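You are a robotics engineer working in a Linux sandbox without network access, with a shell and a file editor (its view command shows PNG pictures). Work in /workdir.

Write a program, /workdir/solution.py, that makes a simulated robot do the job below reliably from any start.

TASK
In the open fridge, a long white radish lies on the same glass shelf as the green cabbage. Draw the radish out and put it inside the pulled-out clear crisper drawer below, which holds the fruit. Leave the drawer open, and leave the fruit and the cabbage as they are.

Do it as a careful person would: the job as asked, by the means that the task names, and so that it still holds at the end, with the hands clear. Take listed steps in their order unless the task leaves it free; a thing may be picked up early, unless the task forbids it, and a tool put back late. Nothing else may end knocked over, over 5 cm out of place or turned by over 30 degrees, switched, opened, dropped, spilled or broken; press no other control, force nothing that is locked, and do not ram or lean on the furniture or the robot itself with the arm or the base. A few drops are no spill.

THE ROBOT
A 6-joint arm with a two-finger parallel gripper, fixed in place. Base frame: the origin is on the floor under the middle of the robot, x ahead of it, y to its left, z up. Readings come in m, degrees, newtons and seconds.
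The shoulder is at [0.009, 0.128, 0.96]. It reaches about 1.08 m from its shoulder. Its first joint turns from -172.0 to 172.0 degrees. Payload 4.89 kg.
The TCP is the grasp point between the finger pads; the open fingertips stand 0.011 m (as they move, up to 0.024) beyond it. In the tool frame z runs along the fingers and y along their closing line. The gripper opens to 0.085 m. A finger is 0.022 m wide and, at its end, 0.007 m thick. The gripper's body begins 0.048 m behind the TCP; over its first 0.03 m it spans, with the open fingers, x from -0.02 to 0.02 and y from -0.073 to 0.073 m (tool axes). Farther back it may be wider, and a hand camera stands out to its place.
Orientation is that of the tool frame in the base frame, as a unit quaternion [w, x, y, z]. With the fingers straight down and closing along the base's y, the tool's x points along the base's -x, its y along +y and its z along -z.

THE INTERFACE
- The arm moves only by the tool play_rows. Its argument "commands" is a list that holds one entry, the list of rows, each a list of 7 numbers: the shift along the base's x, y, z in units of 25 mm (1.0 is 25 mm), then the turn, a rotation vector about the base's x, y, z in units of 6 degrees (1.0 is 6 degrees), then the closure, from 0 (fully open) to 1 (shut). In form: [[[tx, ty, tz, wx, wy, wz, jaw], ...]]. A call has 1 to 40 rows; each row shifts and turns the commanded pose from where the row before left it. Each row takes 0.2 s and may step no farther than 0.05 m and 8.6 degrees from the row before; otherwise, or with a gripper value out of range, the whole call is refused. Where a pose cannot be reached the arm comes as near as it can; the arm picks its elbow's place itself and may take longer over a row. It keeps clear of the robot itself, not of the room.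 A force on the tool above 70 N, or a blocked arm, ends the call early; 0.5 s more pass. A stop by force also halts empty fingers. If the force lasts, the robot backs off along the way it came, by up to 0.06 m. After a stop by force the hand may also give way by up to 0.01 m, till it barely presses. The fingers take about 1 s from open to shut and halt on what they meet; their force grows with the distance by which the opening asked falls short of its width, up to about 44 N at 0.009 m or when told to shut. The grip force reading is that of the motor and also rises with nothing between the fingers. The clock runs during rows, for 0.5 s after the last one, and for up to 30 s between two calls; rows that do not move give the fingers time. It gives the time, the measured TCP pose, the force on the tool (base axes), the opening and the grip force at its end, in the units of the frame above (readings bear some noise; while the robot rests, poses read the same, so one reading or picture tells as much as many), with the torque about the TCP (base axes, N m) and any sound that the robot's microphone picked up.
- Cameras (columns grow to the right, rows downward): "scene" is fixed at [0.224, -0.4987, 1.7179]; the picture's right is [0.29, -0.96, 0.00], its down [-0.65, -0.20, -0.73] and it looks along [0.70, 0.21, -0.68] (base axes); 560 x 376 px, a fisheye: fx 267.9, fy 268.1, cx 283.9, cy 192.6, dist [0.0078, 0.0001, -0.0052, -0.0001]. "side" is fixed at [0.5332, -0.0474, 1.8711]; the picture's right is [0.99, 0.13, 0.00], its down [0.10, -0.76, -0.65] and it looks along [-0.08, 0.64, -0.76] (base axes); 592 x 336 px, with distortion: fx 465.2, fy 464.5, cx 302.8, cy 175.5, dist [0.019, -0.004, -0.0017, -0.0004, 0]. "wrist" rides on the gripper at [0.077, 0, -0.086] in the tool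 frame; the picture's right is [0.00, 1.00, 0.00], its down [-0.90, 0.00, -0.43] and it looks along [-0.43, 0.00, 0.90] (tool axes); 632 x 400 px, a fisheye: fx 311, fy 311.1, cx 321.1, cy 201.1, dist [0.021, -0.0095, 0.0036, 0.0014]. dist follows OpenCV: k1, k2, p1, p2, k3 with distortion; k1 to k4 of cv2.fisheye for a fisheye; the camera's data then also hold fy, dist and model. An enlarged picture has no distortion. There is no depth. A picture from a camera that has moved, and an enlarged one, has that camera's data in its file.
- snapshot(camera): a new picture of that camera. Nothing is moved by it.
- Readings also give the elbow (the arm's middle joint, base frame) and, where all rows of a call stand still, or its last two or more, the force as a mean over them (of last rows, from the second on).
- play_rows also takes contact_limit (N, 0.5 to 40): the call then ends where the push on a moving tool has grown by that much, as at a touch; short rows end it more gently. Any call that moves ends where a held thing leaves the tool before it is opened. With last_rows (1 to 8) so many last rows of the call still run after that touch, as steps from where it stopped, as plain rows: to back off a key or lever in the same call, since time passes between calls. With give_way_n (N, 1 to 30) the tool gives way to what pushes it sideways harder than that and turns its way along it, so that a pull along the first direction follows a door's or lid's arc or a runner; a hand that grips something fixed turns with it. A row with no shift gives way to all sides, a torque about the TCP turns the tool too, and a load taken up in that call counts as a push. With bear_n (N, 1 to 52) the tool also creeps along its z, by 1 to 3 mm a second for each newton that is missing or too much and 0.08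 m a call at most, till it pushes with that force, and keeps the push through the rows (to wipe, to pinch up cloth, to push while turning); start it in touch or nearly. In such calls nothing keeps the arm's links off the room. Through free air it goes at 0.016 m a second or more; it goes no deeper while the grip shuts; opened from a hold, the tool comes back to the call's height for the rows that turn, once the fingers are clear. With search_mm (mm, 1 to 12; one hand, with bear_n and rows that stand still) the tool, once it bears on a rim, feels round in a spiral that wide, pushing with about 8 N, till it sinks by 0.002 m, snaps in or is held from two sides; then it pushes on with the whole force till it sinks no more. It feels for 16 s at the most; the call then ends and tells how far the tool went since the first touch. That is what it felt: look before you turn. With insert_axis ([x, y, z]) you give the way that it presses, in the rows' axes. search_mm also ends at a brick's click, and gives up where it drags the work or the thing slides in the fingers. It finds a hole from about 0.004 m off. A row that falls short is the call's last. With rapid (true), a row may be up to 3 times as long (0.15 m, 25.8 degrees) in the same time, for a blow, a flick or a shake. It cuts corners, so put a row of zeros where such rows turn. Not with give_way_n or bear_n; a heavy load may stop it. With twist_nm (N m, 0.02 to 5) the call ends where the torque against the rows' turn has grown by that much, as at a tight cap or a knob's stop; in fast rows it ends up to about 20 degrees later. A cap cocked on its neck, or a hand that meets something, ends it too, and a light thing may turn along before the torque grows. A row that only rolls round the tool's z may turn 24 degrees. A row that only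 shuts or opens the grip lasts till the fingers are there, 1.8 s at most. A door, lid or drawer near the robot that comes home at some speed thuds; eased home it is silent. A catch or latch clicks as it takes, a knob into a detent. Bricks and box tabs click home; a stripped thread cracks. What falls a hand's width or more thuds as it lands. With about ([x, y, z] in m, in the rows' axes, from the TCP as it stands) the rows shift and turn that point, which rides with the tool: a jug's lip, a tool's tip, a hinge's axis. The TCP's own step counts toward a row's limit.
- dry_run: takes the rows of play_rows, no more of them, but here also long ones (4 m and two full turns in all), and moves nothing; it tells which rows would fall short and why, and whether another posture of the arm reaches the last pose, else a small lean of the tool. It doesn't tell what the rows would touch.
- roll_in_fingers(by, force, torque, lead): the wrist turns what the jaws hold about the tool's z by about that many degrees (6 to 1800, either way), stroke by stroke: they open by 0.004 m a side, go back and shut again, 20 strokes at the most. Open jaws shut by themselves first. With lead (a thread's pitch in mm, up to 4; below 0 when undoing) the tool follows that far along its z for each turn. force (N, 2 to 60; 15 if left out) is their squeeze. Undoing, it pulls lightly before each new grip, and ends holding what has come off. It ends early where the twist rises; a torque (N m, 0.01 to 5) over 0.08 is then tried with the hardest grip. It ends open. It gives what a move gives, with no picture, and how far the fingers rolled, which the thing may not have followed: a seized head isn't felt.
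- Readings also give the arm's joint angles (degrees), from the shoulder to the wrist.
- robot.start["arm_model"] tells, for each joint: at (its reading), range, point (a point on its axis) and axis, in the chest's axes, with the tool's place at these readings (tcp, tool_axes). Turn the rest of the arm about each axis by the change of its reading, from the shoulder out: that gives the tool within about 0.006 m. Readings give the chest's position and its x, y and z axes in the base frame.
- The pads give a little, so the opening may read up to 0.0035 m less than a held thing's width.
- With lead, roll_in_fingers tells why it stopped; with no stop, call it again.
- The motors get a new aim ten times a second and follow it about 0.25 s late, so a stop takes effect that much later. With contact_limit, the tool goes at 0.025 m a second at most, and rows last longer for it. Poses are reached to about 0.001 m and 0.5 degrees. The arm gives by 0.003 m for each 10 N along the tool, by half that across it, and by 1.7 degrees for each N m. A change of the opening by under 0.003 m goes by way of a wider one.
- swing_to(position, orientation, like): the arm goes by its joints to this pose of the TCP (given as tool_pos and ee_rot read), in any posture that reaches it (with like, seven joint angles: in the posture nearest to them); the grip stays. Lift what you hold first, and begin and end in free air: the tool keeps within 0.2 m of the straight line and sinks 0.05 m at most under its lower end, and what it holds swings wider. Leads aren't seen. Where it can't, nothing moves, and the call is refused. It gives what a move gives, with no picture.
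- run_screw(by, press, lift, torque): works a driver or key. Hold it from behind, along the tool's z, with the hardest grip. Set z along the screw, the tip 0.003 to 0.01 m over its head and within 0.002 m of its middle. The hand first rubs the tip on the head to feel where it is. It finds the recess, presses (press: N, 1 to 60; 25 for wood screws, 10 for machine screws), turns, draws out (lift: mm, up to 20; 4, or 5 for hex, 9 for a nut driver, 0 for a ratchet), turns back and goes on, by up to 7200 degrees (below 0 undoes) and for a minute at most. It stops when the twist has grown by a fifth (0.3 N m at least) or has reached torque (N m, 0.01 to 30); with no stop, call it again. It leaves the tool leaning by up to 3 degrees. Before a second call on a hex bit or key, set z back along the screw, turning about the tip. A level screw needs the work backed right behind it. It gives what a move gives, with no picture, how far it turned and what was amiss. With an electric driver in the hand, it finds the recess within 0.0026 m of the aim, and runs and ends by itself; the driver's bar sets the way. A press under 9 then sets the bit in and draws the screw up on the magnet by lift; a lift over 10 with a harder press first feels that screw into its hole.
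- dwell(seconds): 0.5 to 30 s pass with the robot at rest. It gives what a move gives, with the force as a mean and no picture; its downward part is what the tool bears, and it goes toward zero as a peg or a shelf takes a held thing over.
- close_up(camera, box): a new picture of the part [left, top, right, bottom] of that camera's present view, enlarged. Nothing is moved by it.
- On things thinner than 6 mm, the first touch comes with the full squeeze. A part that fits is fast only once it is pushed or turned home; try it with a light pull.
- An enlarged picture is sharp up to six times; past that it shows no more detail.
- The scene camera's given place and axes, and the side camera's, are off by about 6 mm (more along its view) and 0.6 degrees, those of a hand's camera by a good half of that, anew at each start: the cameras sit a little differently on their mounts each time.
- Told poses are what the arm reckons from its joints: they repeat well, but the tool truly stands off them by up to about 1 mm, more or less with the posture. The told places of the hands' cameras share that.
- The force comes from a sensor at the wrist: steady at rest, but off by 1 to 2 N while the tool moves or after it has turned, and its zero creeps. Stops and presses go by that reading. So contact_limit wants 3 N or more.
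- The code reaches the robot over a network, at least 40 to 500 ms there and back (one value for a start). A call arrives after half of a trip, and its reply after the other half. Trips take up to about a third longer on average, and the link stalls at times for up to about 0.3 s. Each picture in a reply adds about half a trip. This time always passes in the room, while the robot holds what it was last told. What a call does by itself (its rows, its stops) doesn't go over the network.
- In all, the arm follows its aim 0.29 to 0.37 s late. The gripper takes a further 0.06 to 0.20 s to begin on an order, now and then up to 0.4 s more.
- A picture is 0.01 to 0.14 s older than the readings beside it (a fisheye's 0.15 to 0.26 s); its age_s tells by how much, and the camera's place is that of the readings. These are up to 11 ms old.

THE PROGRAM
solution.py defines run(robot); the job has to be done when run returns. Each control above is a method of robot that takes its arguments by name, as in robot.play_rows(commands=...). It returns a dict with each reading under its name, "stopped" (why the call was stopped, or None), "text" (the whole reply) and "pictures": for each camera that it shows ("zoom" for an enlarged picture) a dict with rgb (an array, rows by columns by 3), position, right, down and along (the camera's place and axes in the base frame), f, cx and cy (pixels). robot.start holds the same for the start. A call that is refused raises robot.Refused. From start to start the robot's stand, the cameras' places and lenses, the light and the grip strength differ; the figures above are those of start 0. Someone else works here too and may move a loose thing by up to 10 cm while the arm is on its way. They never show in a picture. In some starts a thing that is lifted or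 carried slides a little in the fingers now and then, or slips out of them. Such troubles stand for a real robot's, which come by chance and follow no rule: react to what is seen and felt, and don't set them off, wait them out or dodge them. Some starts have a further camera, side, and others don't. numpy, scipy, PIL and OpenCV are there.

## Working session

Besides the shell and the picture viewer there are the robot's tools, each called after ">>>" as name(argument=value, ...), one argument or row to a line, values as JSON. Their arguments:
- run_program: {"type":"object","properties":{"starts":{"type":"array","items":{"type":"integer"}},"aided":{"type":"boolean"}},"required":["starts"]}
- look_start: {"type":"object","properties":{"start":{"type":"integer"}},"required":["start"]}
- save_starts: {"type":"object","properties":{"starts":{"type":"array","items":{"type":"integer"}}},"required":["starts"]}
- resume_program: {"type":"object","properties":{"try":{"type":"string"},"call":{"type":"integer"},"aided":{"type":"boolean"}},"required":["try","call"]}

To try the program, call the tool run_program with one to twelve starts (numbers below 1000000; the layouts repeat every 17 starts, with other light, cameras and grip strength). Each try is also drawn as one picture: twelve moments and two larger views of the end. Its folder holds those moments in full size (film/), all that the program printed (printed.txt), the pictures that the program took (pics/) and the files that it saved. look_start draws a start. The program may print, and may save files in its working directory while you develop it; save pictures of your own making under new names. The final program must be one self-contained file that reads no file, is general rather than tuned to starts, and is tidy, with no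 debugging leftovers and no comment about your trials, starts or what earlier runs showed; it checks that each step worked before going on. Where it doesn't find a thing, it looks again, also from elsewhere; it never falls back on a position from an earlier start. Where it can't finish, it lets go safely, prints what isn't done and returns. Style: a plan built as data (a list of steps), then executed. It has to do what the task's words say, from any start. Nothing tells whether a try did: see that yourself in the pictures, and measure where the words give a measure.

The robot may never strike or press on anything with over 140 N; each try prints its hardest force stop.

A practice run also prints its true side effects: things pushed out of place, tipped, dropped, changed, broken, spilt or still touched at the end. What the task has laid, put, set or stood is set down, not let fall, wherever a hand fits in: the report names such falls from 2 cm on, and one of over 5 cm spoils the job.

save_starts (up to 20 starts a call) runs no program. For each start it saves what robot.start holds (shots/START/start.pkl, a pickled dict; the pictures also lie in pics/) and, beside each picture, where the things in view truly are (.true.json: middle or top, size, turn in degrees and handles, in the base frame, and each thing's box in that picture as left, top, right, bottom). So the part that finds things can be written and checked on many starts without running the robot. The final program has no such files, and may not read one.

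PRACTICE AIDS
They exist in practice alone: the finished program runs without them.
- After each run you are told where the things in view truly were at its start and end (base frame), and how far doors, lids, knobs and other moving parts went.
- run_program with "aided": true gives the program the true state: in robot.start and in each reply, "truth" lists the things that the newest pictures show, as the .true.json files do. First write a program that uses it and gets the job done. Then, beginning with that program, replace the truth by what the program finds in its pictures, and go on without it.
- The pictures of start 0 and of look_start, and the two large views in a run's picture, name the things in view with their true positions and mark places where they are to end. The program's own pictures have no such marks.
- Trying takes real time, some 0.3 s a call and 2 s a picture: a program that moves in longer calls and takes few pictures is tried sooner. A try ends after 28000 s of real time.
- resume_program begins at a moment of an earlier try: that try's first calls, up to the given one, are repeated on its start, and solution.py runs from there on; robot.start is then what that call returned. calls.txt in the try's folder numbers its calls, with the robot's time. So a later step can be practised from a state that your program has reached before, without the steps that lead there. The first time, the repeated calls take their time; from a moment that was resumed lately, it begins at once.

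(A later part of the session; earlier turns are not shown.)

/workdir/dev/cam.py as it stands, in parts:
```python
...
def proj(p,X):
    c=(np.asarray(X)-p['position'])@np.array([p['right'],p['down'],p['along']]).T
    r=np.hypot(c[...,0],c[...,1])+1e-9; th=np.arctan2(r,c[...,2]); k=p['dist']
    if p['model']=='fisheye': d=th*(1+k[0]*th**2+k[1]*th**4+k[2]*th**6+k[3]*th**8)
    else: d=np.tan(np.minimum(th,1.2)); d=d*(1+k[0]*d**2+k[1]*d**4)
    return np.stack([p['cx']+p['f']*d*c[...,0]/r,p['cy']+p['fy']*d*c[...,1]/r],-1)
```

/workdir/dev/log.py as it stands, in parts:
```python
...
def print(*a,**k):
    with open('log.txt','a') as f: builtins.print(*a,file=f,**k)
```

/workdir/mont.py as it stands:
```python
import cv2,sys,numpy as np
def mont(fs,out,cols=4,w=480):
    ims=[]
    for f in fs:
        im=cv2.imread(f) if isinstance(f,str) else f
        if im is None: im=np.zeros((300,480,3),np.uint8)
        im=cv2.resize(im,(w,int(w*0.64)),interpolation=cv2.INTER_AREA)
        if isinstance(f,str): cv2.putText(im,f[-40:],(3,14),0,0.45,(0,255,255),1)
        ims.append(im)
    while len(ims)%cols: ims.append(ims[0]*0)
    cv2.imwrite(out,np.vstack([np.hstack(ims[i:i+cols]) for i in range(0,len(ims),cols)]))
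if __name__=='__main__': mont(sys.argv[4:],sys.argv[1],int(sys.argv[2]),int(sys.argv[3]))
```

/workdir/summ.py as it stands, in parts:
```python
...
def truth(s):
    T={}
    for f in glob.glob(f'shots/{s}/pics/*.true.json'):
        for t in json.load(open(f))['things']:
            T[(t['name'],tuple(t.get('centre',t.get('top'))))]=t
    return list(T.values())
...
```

View /workdir/m.png

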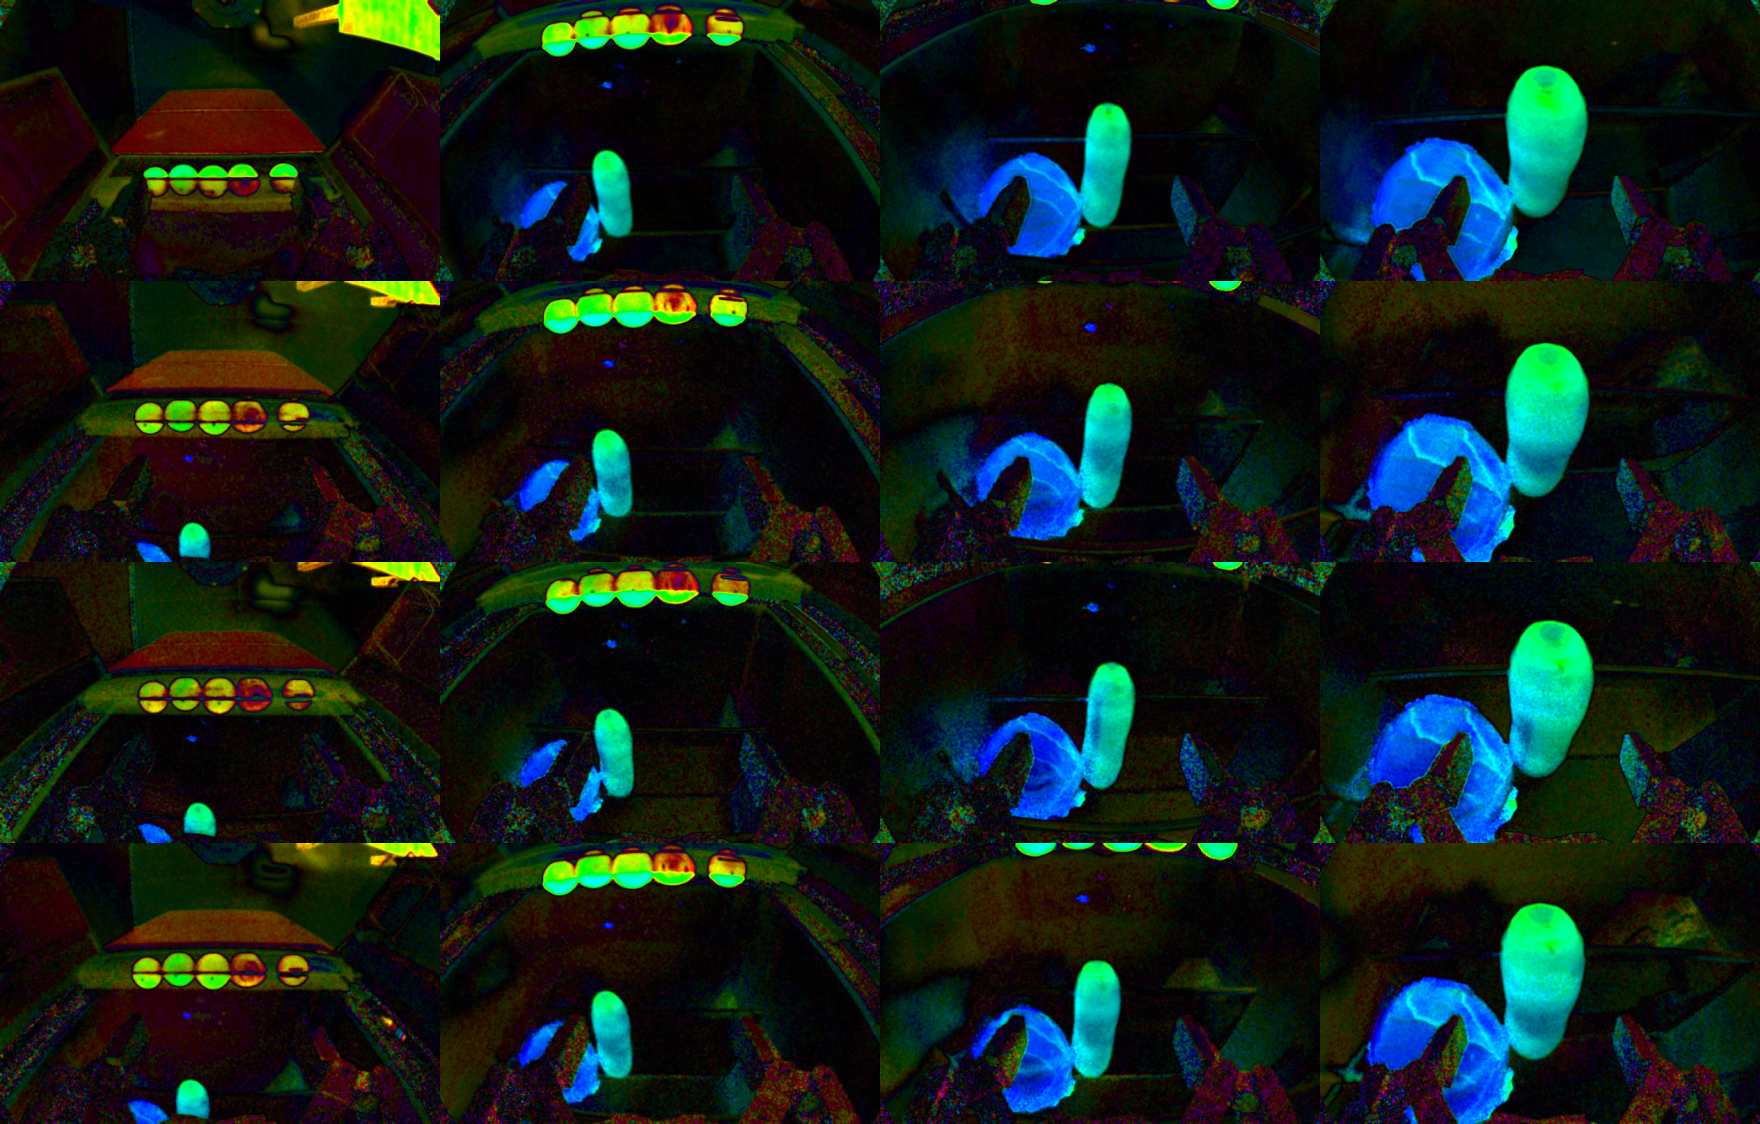

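```bash
cd /workdir; mkdir -p src; cat > src/1_basics.py <<'E'
"""Draw the white radish off its fridge shelf and lay it in the open crisper drawer.

Everything is measured with the wrist camera. Places are given in the fridge's frame: its origin
is the middle of the lowest shelf's front edge, x runs to the right, y into the fridge and z up.
Lengths are in metres and angles in degrees. PLAN, at the end of the file, lists the steps.
"""
from dataclasses import dataclass, replace
from itertools import product
from typing import Callable, NamedTuple, Optional

import cv2
import numpy as np
from scipy.ndimage import map_coordinates
from scipy.optimize import least_squares
from scipy.spatial.transform import Rotation

RIGHT, INWARD, UP = np.eye(3)

# The fridge's build, in its own frame.
DRAWER_FLOOR = -0.172
DRAWER_RIM = -0.045
DRAWER_SIDE = 0.225
DRAWER_FRONT = -0.26
DRAWER_BACK = 0.036

# Rough sizes of the produce; the pictures refine them.
FRUIT_RADIUS = 0.037
CABBAGE_RADIUS = 0.082
RADISH_RADIUS = 0.036
RADISH_LENGTH = 0.268


class Setback(Exception):
    """A step did not do what it should."""


# ---------------------------------------------------------------- geometry

def unit(vectors):
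    vectors = np.asarray(vectors, float)
    return vectors / (np.linalg.norm(vectors, axis=-1, keepdims=True) + 1e-12)


def turn(axis, degrees):
    return Rotation.from_rotvec(unit(axis) * degrees, degrees=True).as_matrix()


def turn_between(before, after):
    return Rotation.from_matrix(after @ before.T).as_rotvec(degrees=True)


def heading_of(vector):
    """How far a vector points to the left of +y."""
    return float(np.degrees(np.arctan2(-vector[0], vector[1])))


def wrapped(degrees, period=360):
    return (degrees + period / 2) % period - period / 2


def hand_axes(pitch, heading=0.0):
    """Tool axes with the fingers pitched down, closing level, and the camera on the low side."""
    level = np.column_stack([-UP, -RIGHT, INWARD])
    return turn(UP, heading) @ turn(RIGHT, -pitch) @ level


class Pose(NamedTuple):
    place: np.ndarray
    axes: np.ndarray

    def outer(self, points):
        return self.place + np.asarray(points) @ self.axes.T

    def inner(self, points):
        return (np.asarray(points) - self.place) @ self.axes

    def then(self, pose):
        return Pose(self.outer(pose.place), self.axes @ pose.axes)

    def inverse(self):
        return Pose(-self.place @ self.axes, self.axes.T)

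    def shifted(self, shift):
        return Pose(self.place + shift, self.axes)

    def backed(self, distance):
        return self.shifted(-distance * self.axes[:, 2])


ORIGIN = Pose(np.zeros(3), np.eye(3))


def poses_along(start, path, shift=0.012, angle=5.0):
    """The poses from start through a path, in steps of at most this shift and angle."""
    poses = []
    for goal in path:
        way, spin = goal.place - start.place, turn_between(start.axes, goal.axes)
        count = int(np.ceil(max(np.linalg.norm(way) / shift, np.linalg.norm(spin) / angle, 1)))
        shares = np.arange(1, count + 1)[:, None] / count
        spins = Rotation.from_rotvec(shares * spin, degrees=True).as_matrix()
        poses += map(Pose, start.place + shares * way, spins @ start.axes)
        start = goal
    return poses


def moved(balls, pose):
    """Balls are rows of x, y, z and radius; this carries them from a pose's frame outward."""
    return np.column_stack([pose.outer(balls[:, :3]), balls[:, 3]])


@dataclass(frozen=True)
class Radish:
    """A slightly bent chain of balls that lies along the x axis of its pose."""
    pose: Pose
    length: float = RADISH_LENGTH
    radii: tuple = (0.021, 0.033, RADISH_RADIUS, 0.033, 0.021)
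    bend: tuple = (0.0, 0.0, 0.0)

    @classmethod
    def lying(cls, middle, along):
        along = unit(along)
        across = unit(np.cross(UP + 1e-3 * RIGHT, along))
        return cls(Pose(np.asarray(middle), np.column_stack([along, across, np.cross(along, across)])))

    @property
    def middle(self):
        return self.pose.place

    @property
    def along(self):
        return self.pose.axes[:, 0]

    @property
    def slope(self):
        return float(np.degrees(np.arcsin(min(1.0, abs(self.along[2])))))

    def spine(self, offsets):
        """Points of its centre line at these distances from its middle."""
        offsets = np.asarray(offsets, float)
        share = offsets / (self.length / 2)
        bow, wave = share ** 2 - 0.25, 2 * share ** 3 - 0.9 * share
        sideways = self.bend[0] * bow + self.bend[1] * wave
        return self.pose.outer(np.stack([offsets, sideways, self.bend[2] * bow], -1))

    def balls(self):
        half = self.length / 2
        knots = [self.radii[0] - half, 0.045 - half, 0, half - 0.045, half - self.radii[-1]]
        offsets = np.linspace(knots[0], knots[-1], 21)
        return np.column_stack([self.spine(offsets), np.interp(offsets, knots, self.radii)])

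    def carried(self, before, after):
        """Where it is once a hand that holds it has gone from one pose to another."""
        return replace(self, pose=after.then(before.inverse().then(self.pose)))

    def varied(self, change):
        """Changed by a shift (3), a swing (2), a length (1), radii (5) and a bend (3)."""
        swing = Rotation.from_rotvec([0, change[3], change[4]]).as_matrix()
        return Radish(Pose(self.middle + change[:3], self.pose.axes @ swing), self.length + change[5],
                      tuple(self.radii + change[6:11]), tuple(self.bend + change[11:14]))


def hand_balls(opening):
    """The hand and its camera in the tool frame; the first FINGER_BALLS rows are the pads."""
    half, reach = opening / 2, min(0.013, 0.3 * (0.085 - opening))
    pads = [(x, side * (half + r), z + reach, r)
            for side, x in product((-1, 1), (-0.007, 0.007))
            for z, r in ((0.007, 0.004), (-0.003, 0.005), (-0.014, 0.006), (-0.025, 0.007))]
    links = [(front * x, side * y, z, r)
             for side, front in product((-1, 1), (-1, 1))
             for x, y, z, r in ((0.006, half + 0.011, reach - 0.042, 0.013),
                                (0.004, 0.6 * half + 0.031, -0.06, 0.014),
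                                (0.004, 0.2 * half + 0.051, -0.08, 0.014),
                                (0.011, 0.5 * half + 0.008, -0.058, 0.008),
                                (0.012, 0.018, -0.1, 0.026))]
    palm = [(0, y, -0.065, 0.016) for y in (-0.015, 0, 0.015)]
    block = [(-0.046, y, z, 0.014) for y, z in product((-0.01, 0.01), (-0.085, -0.103))]
    camera = [(0.082, 0, -0.098, 0.018), (0.055, 0, -0.11, 0.008)]
    barrel = [(0, 0, z, 0.041) for z in np.linspace(-0.125, -0.245, 9)] + [(0, 0, -0.262, 0.047)]
    return np.array(pads + links + palm + block + camera + barrel)


FINGER_BALLS = 16


E
cat > src/2_vision.py <<'E'
# ---------------------------------------------------------------- pictures

class View:
    """A wrist picture as log brightness, redness and yellowness, with the camera that took it."""

    def __init__(self, picture, hand, opening, white=None):
        self.picture, self.opening, self.told_hand = picture, opening, hand
        axes = np.column_stack([picture[name] for name in ("right", "down", "along")])
        self.told_camera = Pose(np.asarray(picture["position"], float), axes)
        self.focal = np.array([picture["f"], picture.get("fy", picture["f"])])
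        self.centre = np.array([picture["cx"], picture["cy"]])
        self.angles = np.linspace(0, 1.4, 400)
        self.spread = self.lens(self.angles)

        smooth = cv2.GaussianBlur(np.asarray(picture["rgb"], np.float32), (0, 0), 1.0)
        red, self.light, blue = np.moveaxis(np.log(smooth + 6), -1, 0)
        red, yellow = red - self.light, self.light - blue
        lit = self.light > np.median(self.light) - 0.45
        self.white = white or (np.median(red[lit]), np.median(yellow[lit]))
        self.red, self.yellow = red - self.white[0], yellow - self.white[1]
        self.black = smooth.max(axis=-1) < 4
        self.size = np.array(self.light.shape[::-1])
        self.put_in(ORIGIN)

    def put_in(self, frame, mount=ORIGIN):
        """Work in this frame from now on, with the camera off its told place by mount."""
        self.hand = frame.inverse().then(self.told_hand)
        self.camera = frame.inverse().then(self.told_camera).then(mount)
        return self

    def lens(self, angles):
        terms = list(self.picture.get("dist", []))
        if self.picture.get("model") == "fisheye":
            plain = angles
        else:
            plain, terms = np.tan(angles), terms[:2] + terms[4:5]
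        bent = plain * (1 + sum(k * plain ** (2 * n + 2) for n, k in enumerate(terms)))
        return np.maximum.accumulate(bent)

    def pixels(self, points):
        local = self.camera.inner(points)
        aside = np.hypot(local[..., 0], local[..., 1]) + 1e-9
        spread = np.interp(np.arctan2(aside, local[..., 2]), self.angles, self.spread)
        return self.centre + self.focal * local[..., :2] * (spread / aside)[..., None]

    def rays(self, pixels):
        flat = (pixels - self.centre) / self.focal
        angles = np.interp(np.linalg.norm(flat, axis=-1), self.spread, self.angles)[..., None]
        return np.concatenate([unit(flat) * np.sin(angles), np.cos(angles)], -1) @ self.camera.axes.T

    def shows(self, pixels, border=2):
        return np.all((pixels >= border) & (pixels <= self.size - 1 - border), axis=-1)

    def read(self, channel, pixels):
        nearest = np.clip(np.rint(pixels), 0, self.size - 1).astype(int)
        return channel[nearest[..., 1], nearest[..., 0]]

    def misses(self, rays, balls):
        """By how much each ray passes outside the nearest ball (below 0: through it)."""
        offsets = balls[:, :3] - self.camera.place
        ahead = np.maximum(rays @ offsets.T, 0)
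        aside = np.sqrt(np.maximum((offsets ** 2).sum(1) - ahead ** 2, 1e-12))
        return (aside - balls[:, 3]).min(axis=-1, initial=1.0)

    def grid(self, step):
        columns, rows = (np.arange(step // 2, size, step) for size in self.size)
        return np.stack(np.meshgrid(columns, rows), -1)

    def covered_by(self, balls, margin):
        misses = self.misses(self.rays(self.grid(4)), balls)
        return cv2.resize(misses, tuple(map(int, self.size))) < margin

    def hand_mask(self):
        near = hand_balls(self.opening)
        near = near[(near[:, 2] > -0.09) & (near[:, 0] < 0.03)]
        return self.covered_by(moved(near, self.hand), 0.005)


def grown(mask, by):
    return cv2.dilate(mask.astype(np.uint8), np.ones((2 * by + 1, 2 * by + 1), np.uint8)) > 0


def smoothed(mask, width=5):
    return cv2.medianBlur(mask.astype(np.uint8), width) > 0


# ---------------------------------------------------------------- finding the fridge

class Edge(NamedTuple):
    """A straight line to look for: a bright strip, or a step that is bright on one side."""
    start: tuple
    end: tuple
    bright_side: Optional[tuple] = None


FRIDGE_EDGES = [
    Edge((-0.235, 0.0, -0.001), (0.235, 0.0, -0.001)),
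    Edge((-0.235, -0.028, 0.207), (0.235, -0.028, 0.207)),
    Edge((-0.235, -0.026, 0.335), (0.235, -0.026, 0.335)),
    Edge((-0.265, -0.197, -0.14), (-0.265, -0.197, 0.3), (1, 1, 0)),
    Edge((0.265, -0.197, -0.14), (0.265, -0.197, 0.3), (-1, 1, 0)),
    Edge((-0.24, -0.197, -0.19), (0.24, -0.197, -0.19), (0, 1, 1)),
]
FINGER_EDGES = [edge for s in (-1, 1) for edge in (
    Edge((-0.008, s * 0.0425, 0.011), (0.009, s * 0.0425, 0.011), (0, -s, 0)),
    Edge((0.011, s * 0.044, 0.011), (0.011, s * 0.048, 0.011), (1, 0, 1)),
    Edge((-0.011, s * 0.0425, -0.02), (-0.011, s * 0.0425, 0.007), (-1, -s, 0)))]


def frame_of(guess):
    """A guess at the fridge is its origin's x, y and z and its heading, in the base frame."""
    return Pose(np.array(guess[:3]), turn(UP, guess[3]))


def placed(guesses, points):
    """Points of the fridge in the base frame, for many guesses at once."""
    angles = np.radians(guesses[:, 3:4])
    x, y, z = np.asarray(points).T
    return guesses[:, None, :3] + np.stack([np.cos(angles) * x - np.sin(angles) * y,
                                            np.sin(angles) * x + np.cos(angles) * y,
                                            np.zeros_like(angles) + z], -1)


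def fruit_row_score(view, guesses):
    """How well a red band as wide as a fruit lies along the drawer's front, up to 1."""
    def redness(points):
        pixels = view.pixels(points)
        return np.where(view.shows(pixels), np.clip(view.read(view.red, pixels) / 0.22, -0.2, 1), 0.3)

    row = np.array([(x, DRAWER_FRONT + 0.8 * FRUIT_RADIUS, DRAWER_FLOOR + FRUIT_RADIUS)
                    for x in DRAWER_SIDE * np.r_[-1.02, np.linspace(-0.82, 0.82, 14), 1.02]])
    row = placed(guesses, row)
    ends, row = row[:, [0, -1]], row[:, 1:-1]
    aside = FRUIT_RADIUS * unit(np.cross(row - view.camera.place, row[:, -1:] - row[:, :1]))
    band = (redness(row + 0.5 * aside) + redness(row - 0.5 * aside)) / 2
    flank = np.maximum(redness(row + 1.15 * aside), redness(row - 1.15 * aside))
    return (band - flank).mean(axis=1) - 0.15 * redness(ends).clip(0).sum(axis=1)


def edge_pixels(view, edge, count, place):
    """Pixels along an edge and their unit normals, which point to its bright side."""
    points = np.linspace(edge.start, edge.end, count)
    pixels = view.pixels(place(points))
    along = unit(view.pixels(place(points + 1e-3 * unit(points[-1] - points[0]))) - pixels)
    normals = along[..., ::-1] * (1, -1)
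    if edge.bright_side:
        toward = view.pixels(place(points + 1e-3 * np.array(edge.bright_side))) - pixels
        normals = normals * np.sign((normals * toward).sum(-1, keepdims=True))
    return pixels, normals


def edge_score(view, guesses, slack):
    """How much of the fridge's edges shows within slack pixels of where each guess puts them."""
    peaks = cv2.dilate(view.light, np.ones((slack, slack), np.uint8))
    scores = []
    for edge in FRIDGE_EDGES:
        pixels, normals = edge_pixels(view, edge, 12, lambda points: placed(guesses, points))
        near, behind, far = (view.read(view.light, pixels + k * (slack + 2) * normals) for k in (1, -1, 2.5))
        if edge.bright_side:
            contrast = (np.minimum(near, far) - behind) / 0.6
        else:
            contrast = (view.read(peaks, pixels) - np.maximum(near, behind) - 0.03) / 0.15
        scores.append((contrast.clip(0, 1) * view.shows(pixels)).mean(axis=1))
    return np.mean(scores, axis=0)


def best_guess(score, guesses, spread, rounds=7):
    """Random search: keep the best guesses and scatter ever less around them."""
    random = np.random.default_rng(0)
    for n in range(rounds):
        kept = guesses[np.argsort(-score(guesses))[:40]]
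        scatter = random.normal(size=(1200, 4)) * spread * 0.65 ** n
        guesses = np.vstack([kept, np.repeat(kept, 30, axis=0) + scatter])
    scores = score(guesses)
    return guesses[scores.argmax()], scores.max()


def find_fruit_row(views, shoulder):
    """A rough guess at the fridge, anywhere in reach and open toward the arm, or None."""
    bearing, distance, height, skew = np.random.default_rng(0).uniform(
        (-180, 0.55, 0.0, -30), (180, 1.0, 0.35, 30), (30000, 4)).T
    guesses = np.column_stack([shoulder[0] - distance * np.sin(np.radians(bearing)),
                               shoulder[1] + distance * np.cos(np.radians(bearing)),
                               shoulder[2] + height, bearing + skew])
    guess, score = best_guess(lambda g: np.max([fruit_row_score(view, g) for view in views], axis=0),
                              guesses, (0.025, 0.025, 0.03, 4))
    return guess if score > 0.4 else None


def match_edges(view, edges, place, slack, usable=None):
    """Where the edges show near their places: points, pixels, normals and the edges' numbers."""
    steps = np.arange(-slack - 6, slack + 6.1, 0.5)
    matches = []
    for number, edge in enumerate(edges):
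        count = 30 if usable is not None else 8
        pixels, normals = edge_pixels(view, edge, count, place)
        probes = pixels[:, None] + steps[:, None] * normals[:, None]
        light = map_coordinates(view.light, [probes[..., 1], probes[..., 0]], order=1, mode="nearest")
        if edge.bright_side:
            linear = np.exp(light - light.max(axis=1, keepdims=True))
            contrast, least = linear[:, 15:-9] - linear[:, 9:-15], 0.15
        else:
            middle = (light[:, 9:-15] + light[:, 12:-12] + light[:, 15:-9]) / 3
            before, after = light[:, :-24], light[:, 24:]
            contrast, least = middle - (before + after) / 2 - 0.4 * abs(before - after), 0.06
        best = contrast.argmax(axis=1)
        found = pixels + steps[12 + best, None] * normals
        good = (contrast.max(axis=1) > least) & (abs(steps[12 + best]) < slack) & view.shows(found, 8)
        if usable is not None:
            good &= view.read(usable, found)
        points = np.linspace(edge.start, edge.end, count)
        matches.append((points[good], found[good], normals[good], np.full(good.sum(), number)))
    return [np.concatenate(part) for part in zip(*matches)]


def mount_of(values):
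    return Pose(np.array(values[:3]), Rotation.from_rotvec(values[3:], degrees=True).as_matrix())


def fit_fridge(views, guess):
    """Fit the fridge's frame and the camera's seat on the hand to the fridge's and fingers' edges.

    Gives the refined guess and the mount, or None where the edges do not bear the guess out.
    """
    usable = [~grown(view.put_in(ORIGIN).hand_mask() | view.black
                     | smoothed(np.hypot(view.red, view.yellow) > 0.22, 9), 5) for view in views]
    values, scale = np.r_[guess, np.zeros(6)], np.array([0.003] * 3 + [0.3] * 3)

    def errors(values, matches):
        frame, mount = frame_of(values[:4]), mount_of(values[4:])
        return [((view.put_in(frame, mount).pixels(view.hand.outer(points) if on_hand else points)
                  - found) * normals).sum(-1) for view, on_hand, points, found, normals, _ in matches]

    for slack in (12, 7, 4):
        matches = []
        for view, mask in zip(views, usable):
            view.put_in(frame_of(values[:4]), mount_of(values[4:]))
            matches.append((view, False, *match_edges(view, FRIDGE_EDGES, ORIGIN.outer, slack, mask)))
            matches.append((view, True, *match_edges(view, FINGER_EDGES, view.hand.outer, 2 * slack - 4)))
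        values = least_squares(lambda v: np.concatenate(errors(v, matches) + [v[4:] / scale]), values,
                               loss="cauchy", f_scale=slack / 4, x_scale=np.r_[scale[:4], scale]).x

    close = [match[-1][abs(error) < 2] for match, error in zip(matches, errors(values, matches)) if not match[1]]
    shelf, _, _, left, right, _ = np.bincount(np.concatenate(close), minlength=len(FRIDGE_EDGES))
    return (values[:4], mount_of(values[4:])) if min(shelf, left, right) >= 8 else None


def find_fridge(views, rough):
    """Search around a rough guess for the cabinet's and the shelves' edges, then fit them."""
    def score(guesses):
        return sum(0.4 * fruit_row_score(view, guesses) + edge_score(view, guesses, 5) for view in views)

    for view in views:
        view.put_in(ORIGIN)
    guesses = rough + np.random.default_rng(0).normal(size=(8000, 4)) * (0.04, 0.04, 0.05, 3)
    return fit_fridge(views, best_guess(score, guesses, (0.012, 0.012, 0.015, 1.5))[0])


E
cat > dev/t_common.py <<'E'
import sys,pickle,glob,time,numpy as np,cv2
sys.path[:0]=['.','dev']
for f in sorted(glob.glob('src/*.py')): exec(compile(open(f).read(),f,'exec'))
np.set_printoptions(suppress=True,linewidth=200)
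from mont import mont
def hp(pos,q): return Pose(np.array(pos),Rotation.from_quat([*q[1:],q[0]]).as_matrix())
def mkview(p,white=None): return View(p,hp(*p['tool'][:2]),p['tool'][2],white)
def true_guess(top): return np.r_[np.array(top[:2])+(0.2965-0.185)*np.array([1,1])/2**.5,1.161,-45]
def run_guess(p): return np.r_[(p['o']+p['F']@[0,0.2965,1.161]),-45]
def start_view(s):
    from summ import truth
    d=pickle.load(open(f'shots/{s}/start.pkl','rb')); cr=[t for t in truth(s) if t['name']=='crisper'][0]
    return View(d['pictures']['wrist'],hp(d['tool_pos'],d['ee_rot']),d['gripper_width']),true_guess(cr['top']),d
def err(g,t): return np.r_[(g[:3]-t[:3])@frame_of(t).axes*1000,g[3]-t[3]].round(1)
E
cat > dev/t1.py <<'E'
exec(open('dev/t_common.py').read())
sh=np.array([0.06,0,0.96]);E=[]
for s in range(60):
    v,t,d=start_view(s); t0=time.time(); g=find_fruit_row([v],sh)
    if g is None: print(s,'none'); continue
    az=lambda g: heading_of(frame_of(g).outer([0,-0.23,0])-sh)
    E.append([s,*err(g,t),az(g)-az(t),fruit_row_score(v,g[None])[0],fruit_row_score(v,t[None])[0],time.time()-t0])
E=np.array(E); print(E.mean(0).round(2),E.std(0).round(2),E.min(0).round(2),E.max(0).round(2),sep='\n')
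print(E[np.argsort(-abs(E[:,3]))[:4]].round(2))
E
python3 dev/t1.py
cat > dev/t2.py <<'E'
exec(open('dev/t_common.py').read())
for r in sorted(glob.glob('runs/009_*'))+glob.glob('runs/006*'):
    S={p['tag']:p for p in pickle.load(open(r+'/shots.pkl','rb'))}
    v0,t,d=start_view(int(r.split('start')[1])); V=[mkview(S[k]) for k in('l1','l2','l3')]
    g=find_fruit_row([v0],np.array([0.06,0,0.96])); t0=time.time()
    f=find_fridge([v0,V[0]],g); t1=time.time()
    f2=f and fit_fridge([v0]+V,f[0])
    print(r[9:],f and err(f[0],t),f2 and (err(f2[0],t),(f2[1].place*1000).round(1),Rotation.from_matrix(f2[1].axes).as_rotvec(degrees=True).round(2)),round(t1-t0,1),round(time.time()-t1,1))
E
python3 dev/t2.py
```

```text
[ 29.5   -3.43   1.72 -13.1    0.52  -0.01   0.83   0.52   0.34]
[17.32 35.99 29.06 40.51  0.93  4.05  0.1   0.19  0.02]
[   0.    -69.5   -89.4  -154.7    -0.7   -15.37    0.65    0.06    0.29]
[ 59.   151.    92.8   90.4    4.2    8.38   1.04   0.92   0.42]
[[  54.    151.     92.8  -154.7    -0.3   -15.37    0.73    0.26    0.3 ]
 [   9.     40.3    71.8  -110.7    -0.1    -4.66    0.96    0.51    0.32]
 [  53.     92.4    67.   -109.9     1.1   -11.12    0.65    0.53    0.32]
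 [  48.    -69.5   -54.1    90.4     0.2     8.38    0.77    0.41    0.32]]
start0 [-3.2  7.6 -4.3 -0.6] (array([ 5.8,  4.6, -5.7,  1.4]), array([ 2.9, -0.4, -3. ]), array([ 0.36, -0.27,  0.15])) 1.2 0.2
start1 [ 5.9  5.4 -4.1 -0.8] (array([ 9.2,  5.3, -2.2,  1.5]), array([ 0.1,  1.5, -0.6]), array([-0. ,  0.2,  0. ])) 1.2 0.2
start10 [ 6.   5.2 -5.1  1.5] (array([ 6.3,  4.2, -5. ,  1.5]), array([-1.3, -2.6, -0.3]), array([-0.11, -0.13, -0.14])) 1.3 0.2
start11 [-1.5  8.5 -4.9  0.3] (array([ 5.2,  6.8, -5.4,  1.2]), array([3.1, 0.6, 1.6]), array([-0.11, -0.35,  0.17])) 1.2 0.3
start12 [-2.8  7.5 -4.9  0.6] (array([ 7.5,  4.5, -4.9,  1.5]), array([-0.6, -3.3, -2.2]), array([-0.16, -0.36, -0.32])) 1.3 0.2
start13 [10.   3.3 -5.7 -0.5] (array([ 5.4,  5.8, -7.5,  0.3]), array([-1. ,  4.7,  7.7]), array([ 0.48, -0.77,  0.76])) 1.2 0.2
start2 [-8.   8.3 -4.2 -0.8] (array([ 7.6,  4.9, -4.1,  0.3]), array([ 6.1,  0.6, -8.5]), array([ 0.65, -0.56,  0.63])) 1.1 0.2
start3 [-6.2  7.6 -4.6 -0.1] (array([ 8.3,  3.6, -4.4,  1.3]), array([ 0.2, -0.5,  0.1]), array([ 0.24, -0.29, -0.57])) 1.3 0.2
start4 [-1.7  7.  -7.1 -1. ] (array([ 4.5,  6.2, -7.5,  0.1]), array([-0.5,  3.8,  0.1]), array([ 0.13, -0.67,  0.04])) 1.2 0.2
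start7 [-5.8  7.8 -4.5  0.2] (array([-7.7,  8.5, -9.3,  0.5]), array([0.9, 1.2, 4. ]), array([ 0.33,  0.67, -0.  ])) 1.2 0.2
start8 [ 8.6  4.5 -5.3 -0.3] (array([ 8.5,  4.9, -3.8,  1.3]), array([-1. ,  2.7,  1.8]), array([ 0.18, -0.64, -0.53])) 1.2 0.2
start9 [-4.1  7.  -4.1 -2. ] (array([-0.3,  7.3, -9.6, -1.1]), array([5.6, 4.1, 1.1]), array([ 0.91, -1.37,  0.83])) 1.3 0.2
start5 [ 2.5  6.2 -4.4 -0.5] (array([ 4.9,  6.1, -2.2,  1.5]), array([ 0.8,  1.6, -5. ]), array([-0.19, -0.11, -0.43])) 1.2 0.2
start6 [ 4.9  5.8 -6.  -1.5] (array([ 5. ,  6. , -3.3,  1.5]), array([-3.6,  2.8,  3.9]), array([ 0.24,  0.19, -0.48])) 1.2 0.2
```

```bash
cd /workdir && ls -la . src dev runs && cat src/1_basics.py
```

```text
.:
total 15116
drwxr-xr-x  8 agent agent    4096 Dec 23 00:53 .
drwxr-xr-x 22 root  root     4096 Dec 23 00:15 ..
drwxr-xr-x  2 agent agent    4096 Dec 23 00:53 dev
-rw-r--r--  1 agent agent 3298439 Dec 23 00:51 m.png
-rw-r--r--  1 agent agent 4038205 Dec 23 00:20 m_scene.png
-rw-r--r--  1 agent agent 4185624 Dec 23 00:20 m_side.png
-rw-r--r--  1 agent agent 3900941 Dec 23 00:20 m_wrist.png
-rw-r--r--  1 agent agent     599 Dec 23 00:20 mont.py
drwxr-xr-x  2 agent agent    4096 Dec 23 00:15 pics
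drwxr-xr-x 21 agent agent    4096 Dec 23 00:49 runs
drwxr-xr-x 62 agent agent    4096 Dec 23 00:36 shots
-rw-r--r--  1 agent agent    5335 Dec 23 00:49 solution.py
drwxr-xr-x  2 agent agent    4096 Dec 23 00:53 src
drwxr-xr-x  3 agent agent    4096 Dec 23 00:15 start0
-rw-r--r--  1 agent agent     812 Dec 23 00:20 summ.py

dev:
total 76
drwxr-xr-x 2 agent agent 4096 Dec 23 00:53 .
drwxr-xr-x 8 agent agent 4096 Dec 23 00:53 ..
-rw-r--r-- 1 agent agent 4493 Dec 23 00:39 base.py
-rw-r--r-- 1 agent agent  433 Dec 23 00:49 cam.py
-rw-r--r-- 1 agent agent 1310 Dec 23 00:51 col.py
-rw-r--r-- 1 agent agent  962 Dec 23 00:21 e1.py
-rw-r--r-- 1 agent agent 1695 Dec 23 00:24 e2.py
-rw-r--r-- 1 agent agent 1756 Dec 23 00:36 e3.py
-rw-r--r-- 1 agent agent 2069 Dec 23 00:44 e4.py
-rw-r--r-- 1 agent agent  431 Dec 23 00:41 e5.py
-rw-r--r-- 1 agent agent  742 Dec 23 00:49 e6.py
-rw-r--r-- 1 agent agent  813 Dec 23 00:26 grid.py
-rw-r--r-- 1 agent agent  100 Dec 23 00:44 log.py
-rw-r--r-- 1 agent agent  481 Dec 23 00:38 show.py
-rw-r--r-- 1 agent agent  529 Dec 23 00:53 t1.py
-rw-r--r-- 1 agent agent  601 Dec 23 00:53 t2.py
-rw-r--r-- 1 agent agent  903 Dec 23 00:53 t_common.py
-rw-r--r-- 1 agent agent 1124 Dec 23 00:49 wire.py

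runs:
total 84
drwxr-xr-x 21 agent agent 4096 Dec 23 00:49 .
drwxr-xr-x  8 agent agent 4096 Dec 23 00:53 ..
drwxr-xr-x  4 agent agent 4096 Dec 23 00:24 002_start5
drwxr-xr-x  4 agent agent 4096 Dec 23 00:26 003_start5
drwxr-xr-x  4 agent agent 4096 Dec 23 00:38 006_start5
drwxr-xr-x  4 agent agent 4096 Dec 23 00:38 006_start6
drwxr-xr-x  4 agent agent 4096 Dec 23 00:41 007_start5
drwxr-xr-x  4 agent agent 4096 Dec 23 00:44 008_start5
drwxr-xr-x  4 agent agent 4096 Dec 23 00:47 009_start0
drwxr-xr-x  4 agent agent 4096 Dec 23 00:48 009_start1
drwxr-xr-x  4 agent agent 4096 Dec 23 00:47 009_start10
drwxr-xr-x  4 agent agent 4096 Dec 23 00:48 009_start11
drwxr-xr-x  4 agent agent 4096 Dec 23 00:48 009_start12
drwxr-xr-x  4 agent agent 4096 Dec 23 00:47 009_start13
drwxr-xr-x  4 agent agent 4096 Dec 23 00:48 009_start2
drwxr-xr-x  4 agent agent 4096 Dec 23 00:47 009_start3
drwxr-xr-x  4 agent agent 4096 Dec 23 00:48 009_start4
drwxr-xr-x  4 agent agent 4096 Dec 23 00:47 009_start7
drwxr-xr-x  4 agent agent 4096 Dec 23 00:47 009_start8
drwxr-xr-x  4 agent agent 4096 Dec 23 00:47 009_start9
drwxr-xr-x  4 agent agent 4096 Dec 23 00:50 010_start0

src:
total 32
drwxr-xr-x 2 agent agent  4096 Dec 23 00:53 .
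drwxr-xr-x 8 agent agent  4096 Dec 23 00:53 ..
-rw-r--r-- 1 agent agent  6724 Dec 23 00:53 1_basics.py
-rw-r--r-- 1 agent agent 12646 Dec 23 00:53 2_vision.py
"""Draw the white radish off its fridge shelf and lay it in the open crisper drawer.

Everything is measured with the wrist camera. Places are given in the fridge's frame: its origin
is the middle of the lowest shelf's front edge, x runs to the right, y into the fridge and z up.
Lengths are in metres and angles in degrees. PLAN, at the end of the file, lists the steps.
"""
from dataclasses import dataclass, replace
from itertools import product
from typing import Callable, NamedTuple, Optional

import cv2
import numpy as np
from scipy.ndimage import map_coordinates
from scipy.optimize import least_squares
from scipy.spatial.transform import Rotation

RIGHT, INWARD, UP = np.eye(3)

# The fridge's build, in its own frame.
DRAWER_FLOOR = -0.172
DRAWER_RIM = -0.045
DRAWER_SIDE = 0.225
DRAWER_FRONT = -0.26
DRAWER_BACK = 0.036

# Rough sizes of the produce; the pictures refine them.
FRUIT_RADIUS = 0.037
CABBAGE_RADIUS = 0.082
RADISH_RADIUS = 0.036
RADISH_LENGTH = 0.268


class Setback(Exception):
    """A step did not do what it should."""


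# ---------------------------------------------------------------- geometry

def unit(vectors):
    vectors = np.asarray(vectors, float)
    return vectors / (np.linalg.norm(vectors, axis=-1, keepdims=True) + 1e-12)


def turn(axis, degrees):
    return Rotation.from_rotvec(unit(axis) * degrees, degrees=True).as_matrix()


def turn_between(before, after):
    return Rotation.from_matrix(after @ before.T).as_rotvec(degrees=True)


def heading_of(vector):
    """How far a vector points to the left of +y."""
    return float(np.degrees(np.arctan2(-vector[0], vector[1])))


def wrapped(degrees, period=360):
    return (degrees + period / 2) % period - period / 2


def hand_axes(pitch, heading=0.0):
    """Tool axes with the fingers pitched down, closing level, and the camera on the low side."""
    level = np.column_stack([-UP, -RIGHT, INWARD])
    return turn(UP, heading) @ turn(RIGHT, -pitch) @ level


class Pose(NamedTuple):
    place: np.ndarray
    axes: np.ndarray

    def outer(self, points):
        return self.place + np.asarray(points) @ self.axes.T

    def inner(self, points):
        return (np.asarray(points) - self.place) @ self.axes

    def then(self, pose):
        return Pose(self.outer(pose.place), self.axes @ pose.axes)

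    def inverse(self):
        return Pose(-self.place @ self.axes, self.axes.T)

    def shifted(self, shift):
        return Pose(self.place + shift, self.axes)

    def backed(self, distance):
        return self.shifted(-distance * self.axes[:, 2])


ORIGIN = Pose(np.zeros(3), np.eye(3))


def poses_along(start, path, shift=0.012, angle=5.0):
    """The poses from start through a path, in steps of at most this shift and angle."""
    poses = []
    for goal in path:
        way, spin = goal.place - start.place, turn_between(start.axes, goal.axes)
        count = int(np.ceil(max(np.linalg.norm(way) / shift, np.linalg.norm(spin) / angle, 1)))
        shares = np.arange(1, count + 1)[:, None] / count
        spins = Rotation.from_rotvec(shares * spin, degrees=True).as_matrix()
        poses += map(Pose, start.place + shares * way, spins @ start.axes)
        start = goal
    return poses


def moved(balls, pose):
    """Balls are rows of x, y, z and radius; this carries them from a pose's frame outward."""
    return np.column_stack([pose.outer(balls[:, :3]), balls[:, 3]])


@dataclass(frozen=True)
class Radish:
    """A slightly bent chain of balls that lies along the x axis of its pose."""
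    pose: Pose
    length: float = RADISH_LENGTH
    radii: tuple = (0.021, 0.033, RADISH_RADIUS, 0.033, 0.021)
    bend: tuple = (0.0, 0.0, 0.0)

    @classmethod
    def lying(cls, middle, along):
        along = unit(along)
        across = unit(np.cross(UP + 1e-3 * RIGHT, along))
        return cls(Pose(np.asarray(middle), np.column_stack([along, across, np.cross(along, across)])))

    @property
    def middle(self):
        return self.pose.place

    @property
    def along(self):
        return self.pose.axes[:, 0]

    @property
    def slope(self):
        return float(np.degrees(np.arcsin(min(1.0, abs(self.along[2])))))

    def spine(self, offsets):
        """Points of its centre line at these distances from its middle."""
        offsets = np.asarray(offsets, float)
        share = offsets / (self.length / 2)
        bow, wave = share ** 2 - 0.25, 2 * share ** 3 - 0.9 * share
        sideways = self.bend[0] * bow + self.bend[1] * wave
        return self.pose.outer(np.stack([offsets, sideways, self.bend[2] * bow], -1))

    def balls(self):
        half = self.length / 2
        knots = [self.radii[0] - half, 0.045 - half, 0, half - 0.045, half - self.radii[-1]]
        offsets = np.linspace(knots[0], knots[-1], 21)
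        return np.column_stack([self.spine(offsets), np.interp(offsets, knots, self.radii)])

    def carried(self, before, after):
        """Where it is once a hand that holds it has gone from one pose to another."""
        return replace(self, pose=after.then(before.inverse().then(self.pose)))

    def varied(self, change):
        """Changed by a shift (3), a swing (2), a length (1), radii (5) and a bend (3)."""
        swing = Rotation.from_rotvec([0, change[3], change[4]]).as_matrix()
        return Radish(Pose(self.middle + change[:3], self.pose.axes @ swing), self.length + change[5],
                      tuple(self.radii + change[6:11]), tuple(self.bend + change[11:14]))


def hand_balls(opening):
    """The hand and its camera in the tool frame; the first FINGER_BALLS rows are the pads."""
    half, reach = opening / 2, min(0.013, 0.3 * (0.085 - opening))
    pads = [(x, side * (half + r), z + reach, r)
            for side, x in product((-1, 1), (-0.007, 0.007))
            for z, r in ((0.007, 0.004), (-0.003, 0.005), (-0.014, 0.006), (-0.025, 0.007))]
    links = [(front * x, side * y, z, r)
             for side, front in product((-1, 1), (-1, 1))
             for x, y, z, r in ((0.006, half + 0.011, reach - 0.042, 0.013),
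                                (0.004, 0.6 * half + 0.031, -0.06, 0.014),
                                (0.004, 0.2 * half + 0.051, -0.08, 0.014),
                                (0.011, 0.5 * half + 0.008, -0.058, 0.008),
                                (0.012, 0.018, -0.1, 0.026))]
    palm = [(0, y, -0.065, 0.016) for y in (-0.015, 0, 0.015)]
    block = [(-0.046, y, z, 0.014) for y, z in product((-0.01, 0.01), (-0.085, -0.103))]
    camera = [(0.082, 0, -0.098, 0.018), (0.055, 0, -0.11, 0.008)]
    barrel = [(0, 0, z, 0.041) for z in np.linspace(-0.125, -0.245, 9)] + [(0, 0, -0.262, 0.047)]
    return np.array(pads + links + palm + block + camera + barrel)


FINGER_BALLS = 16
```

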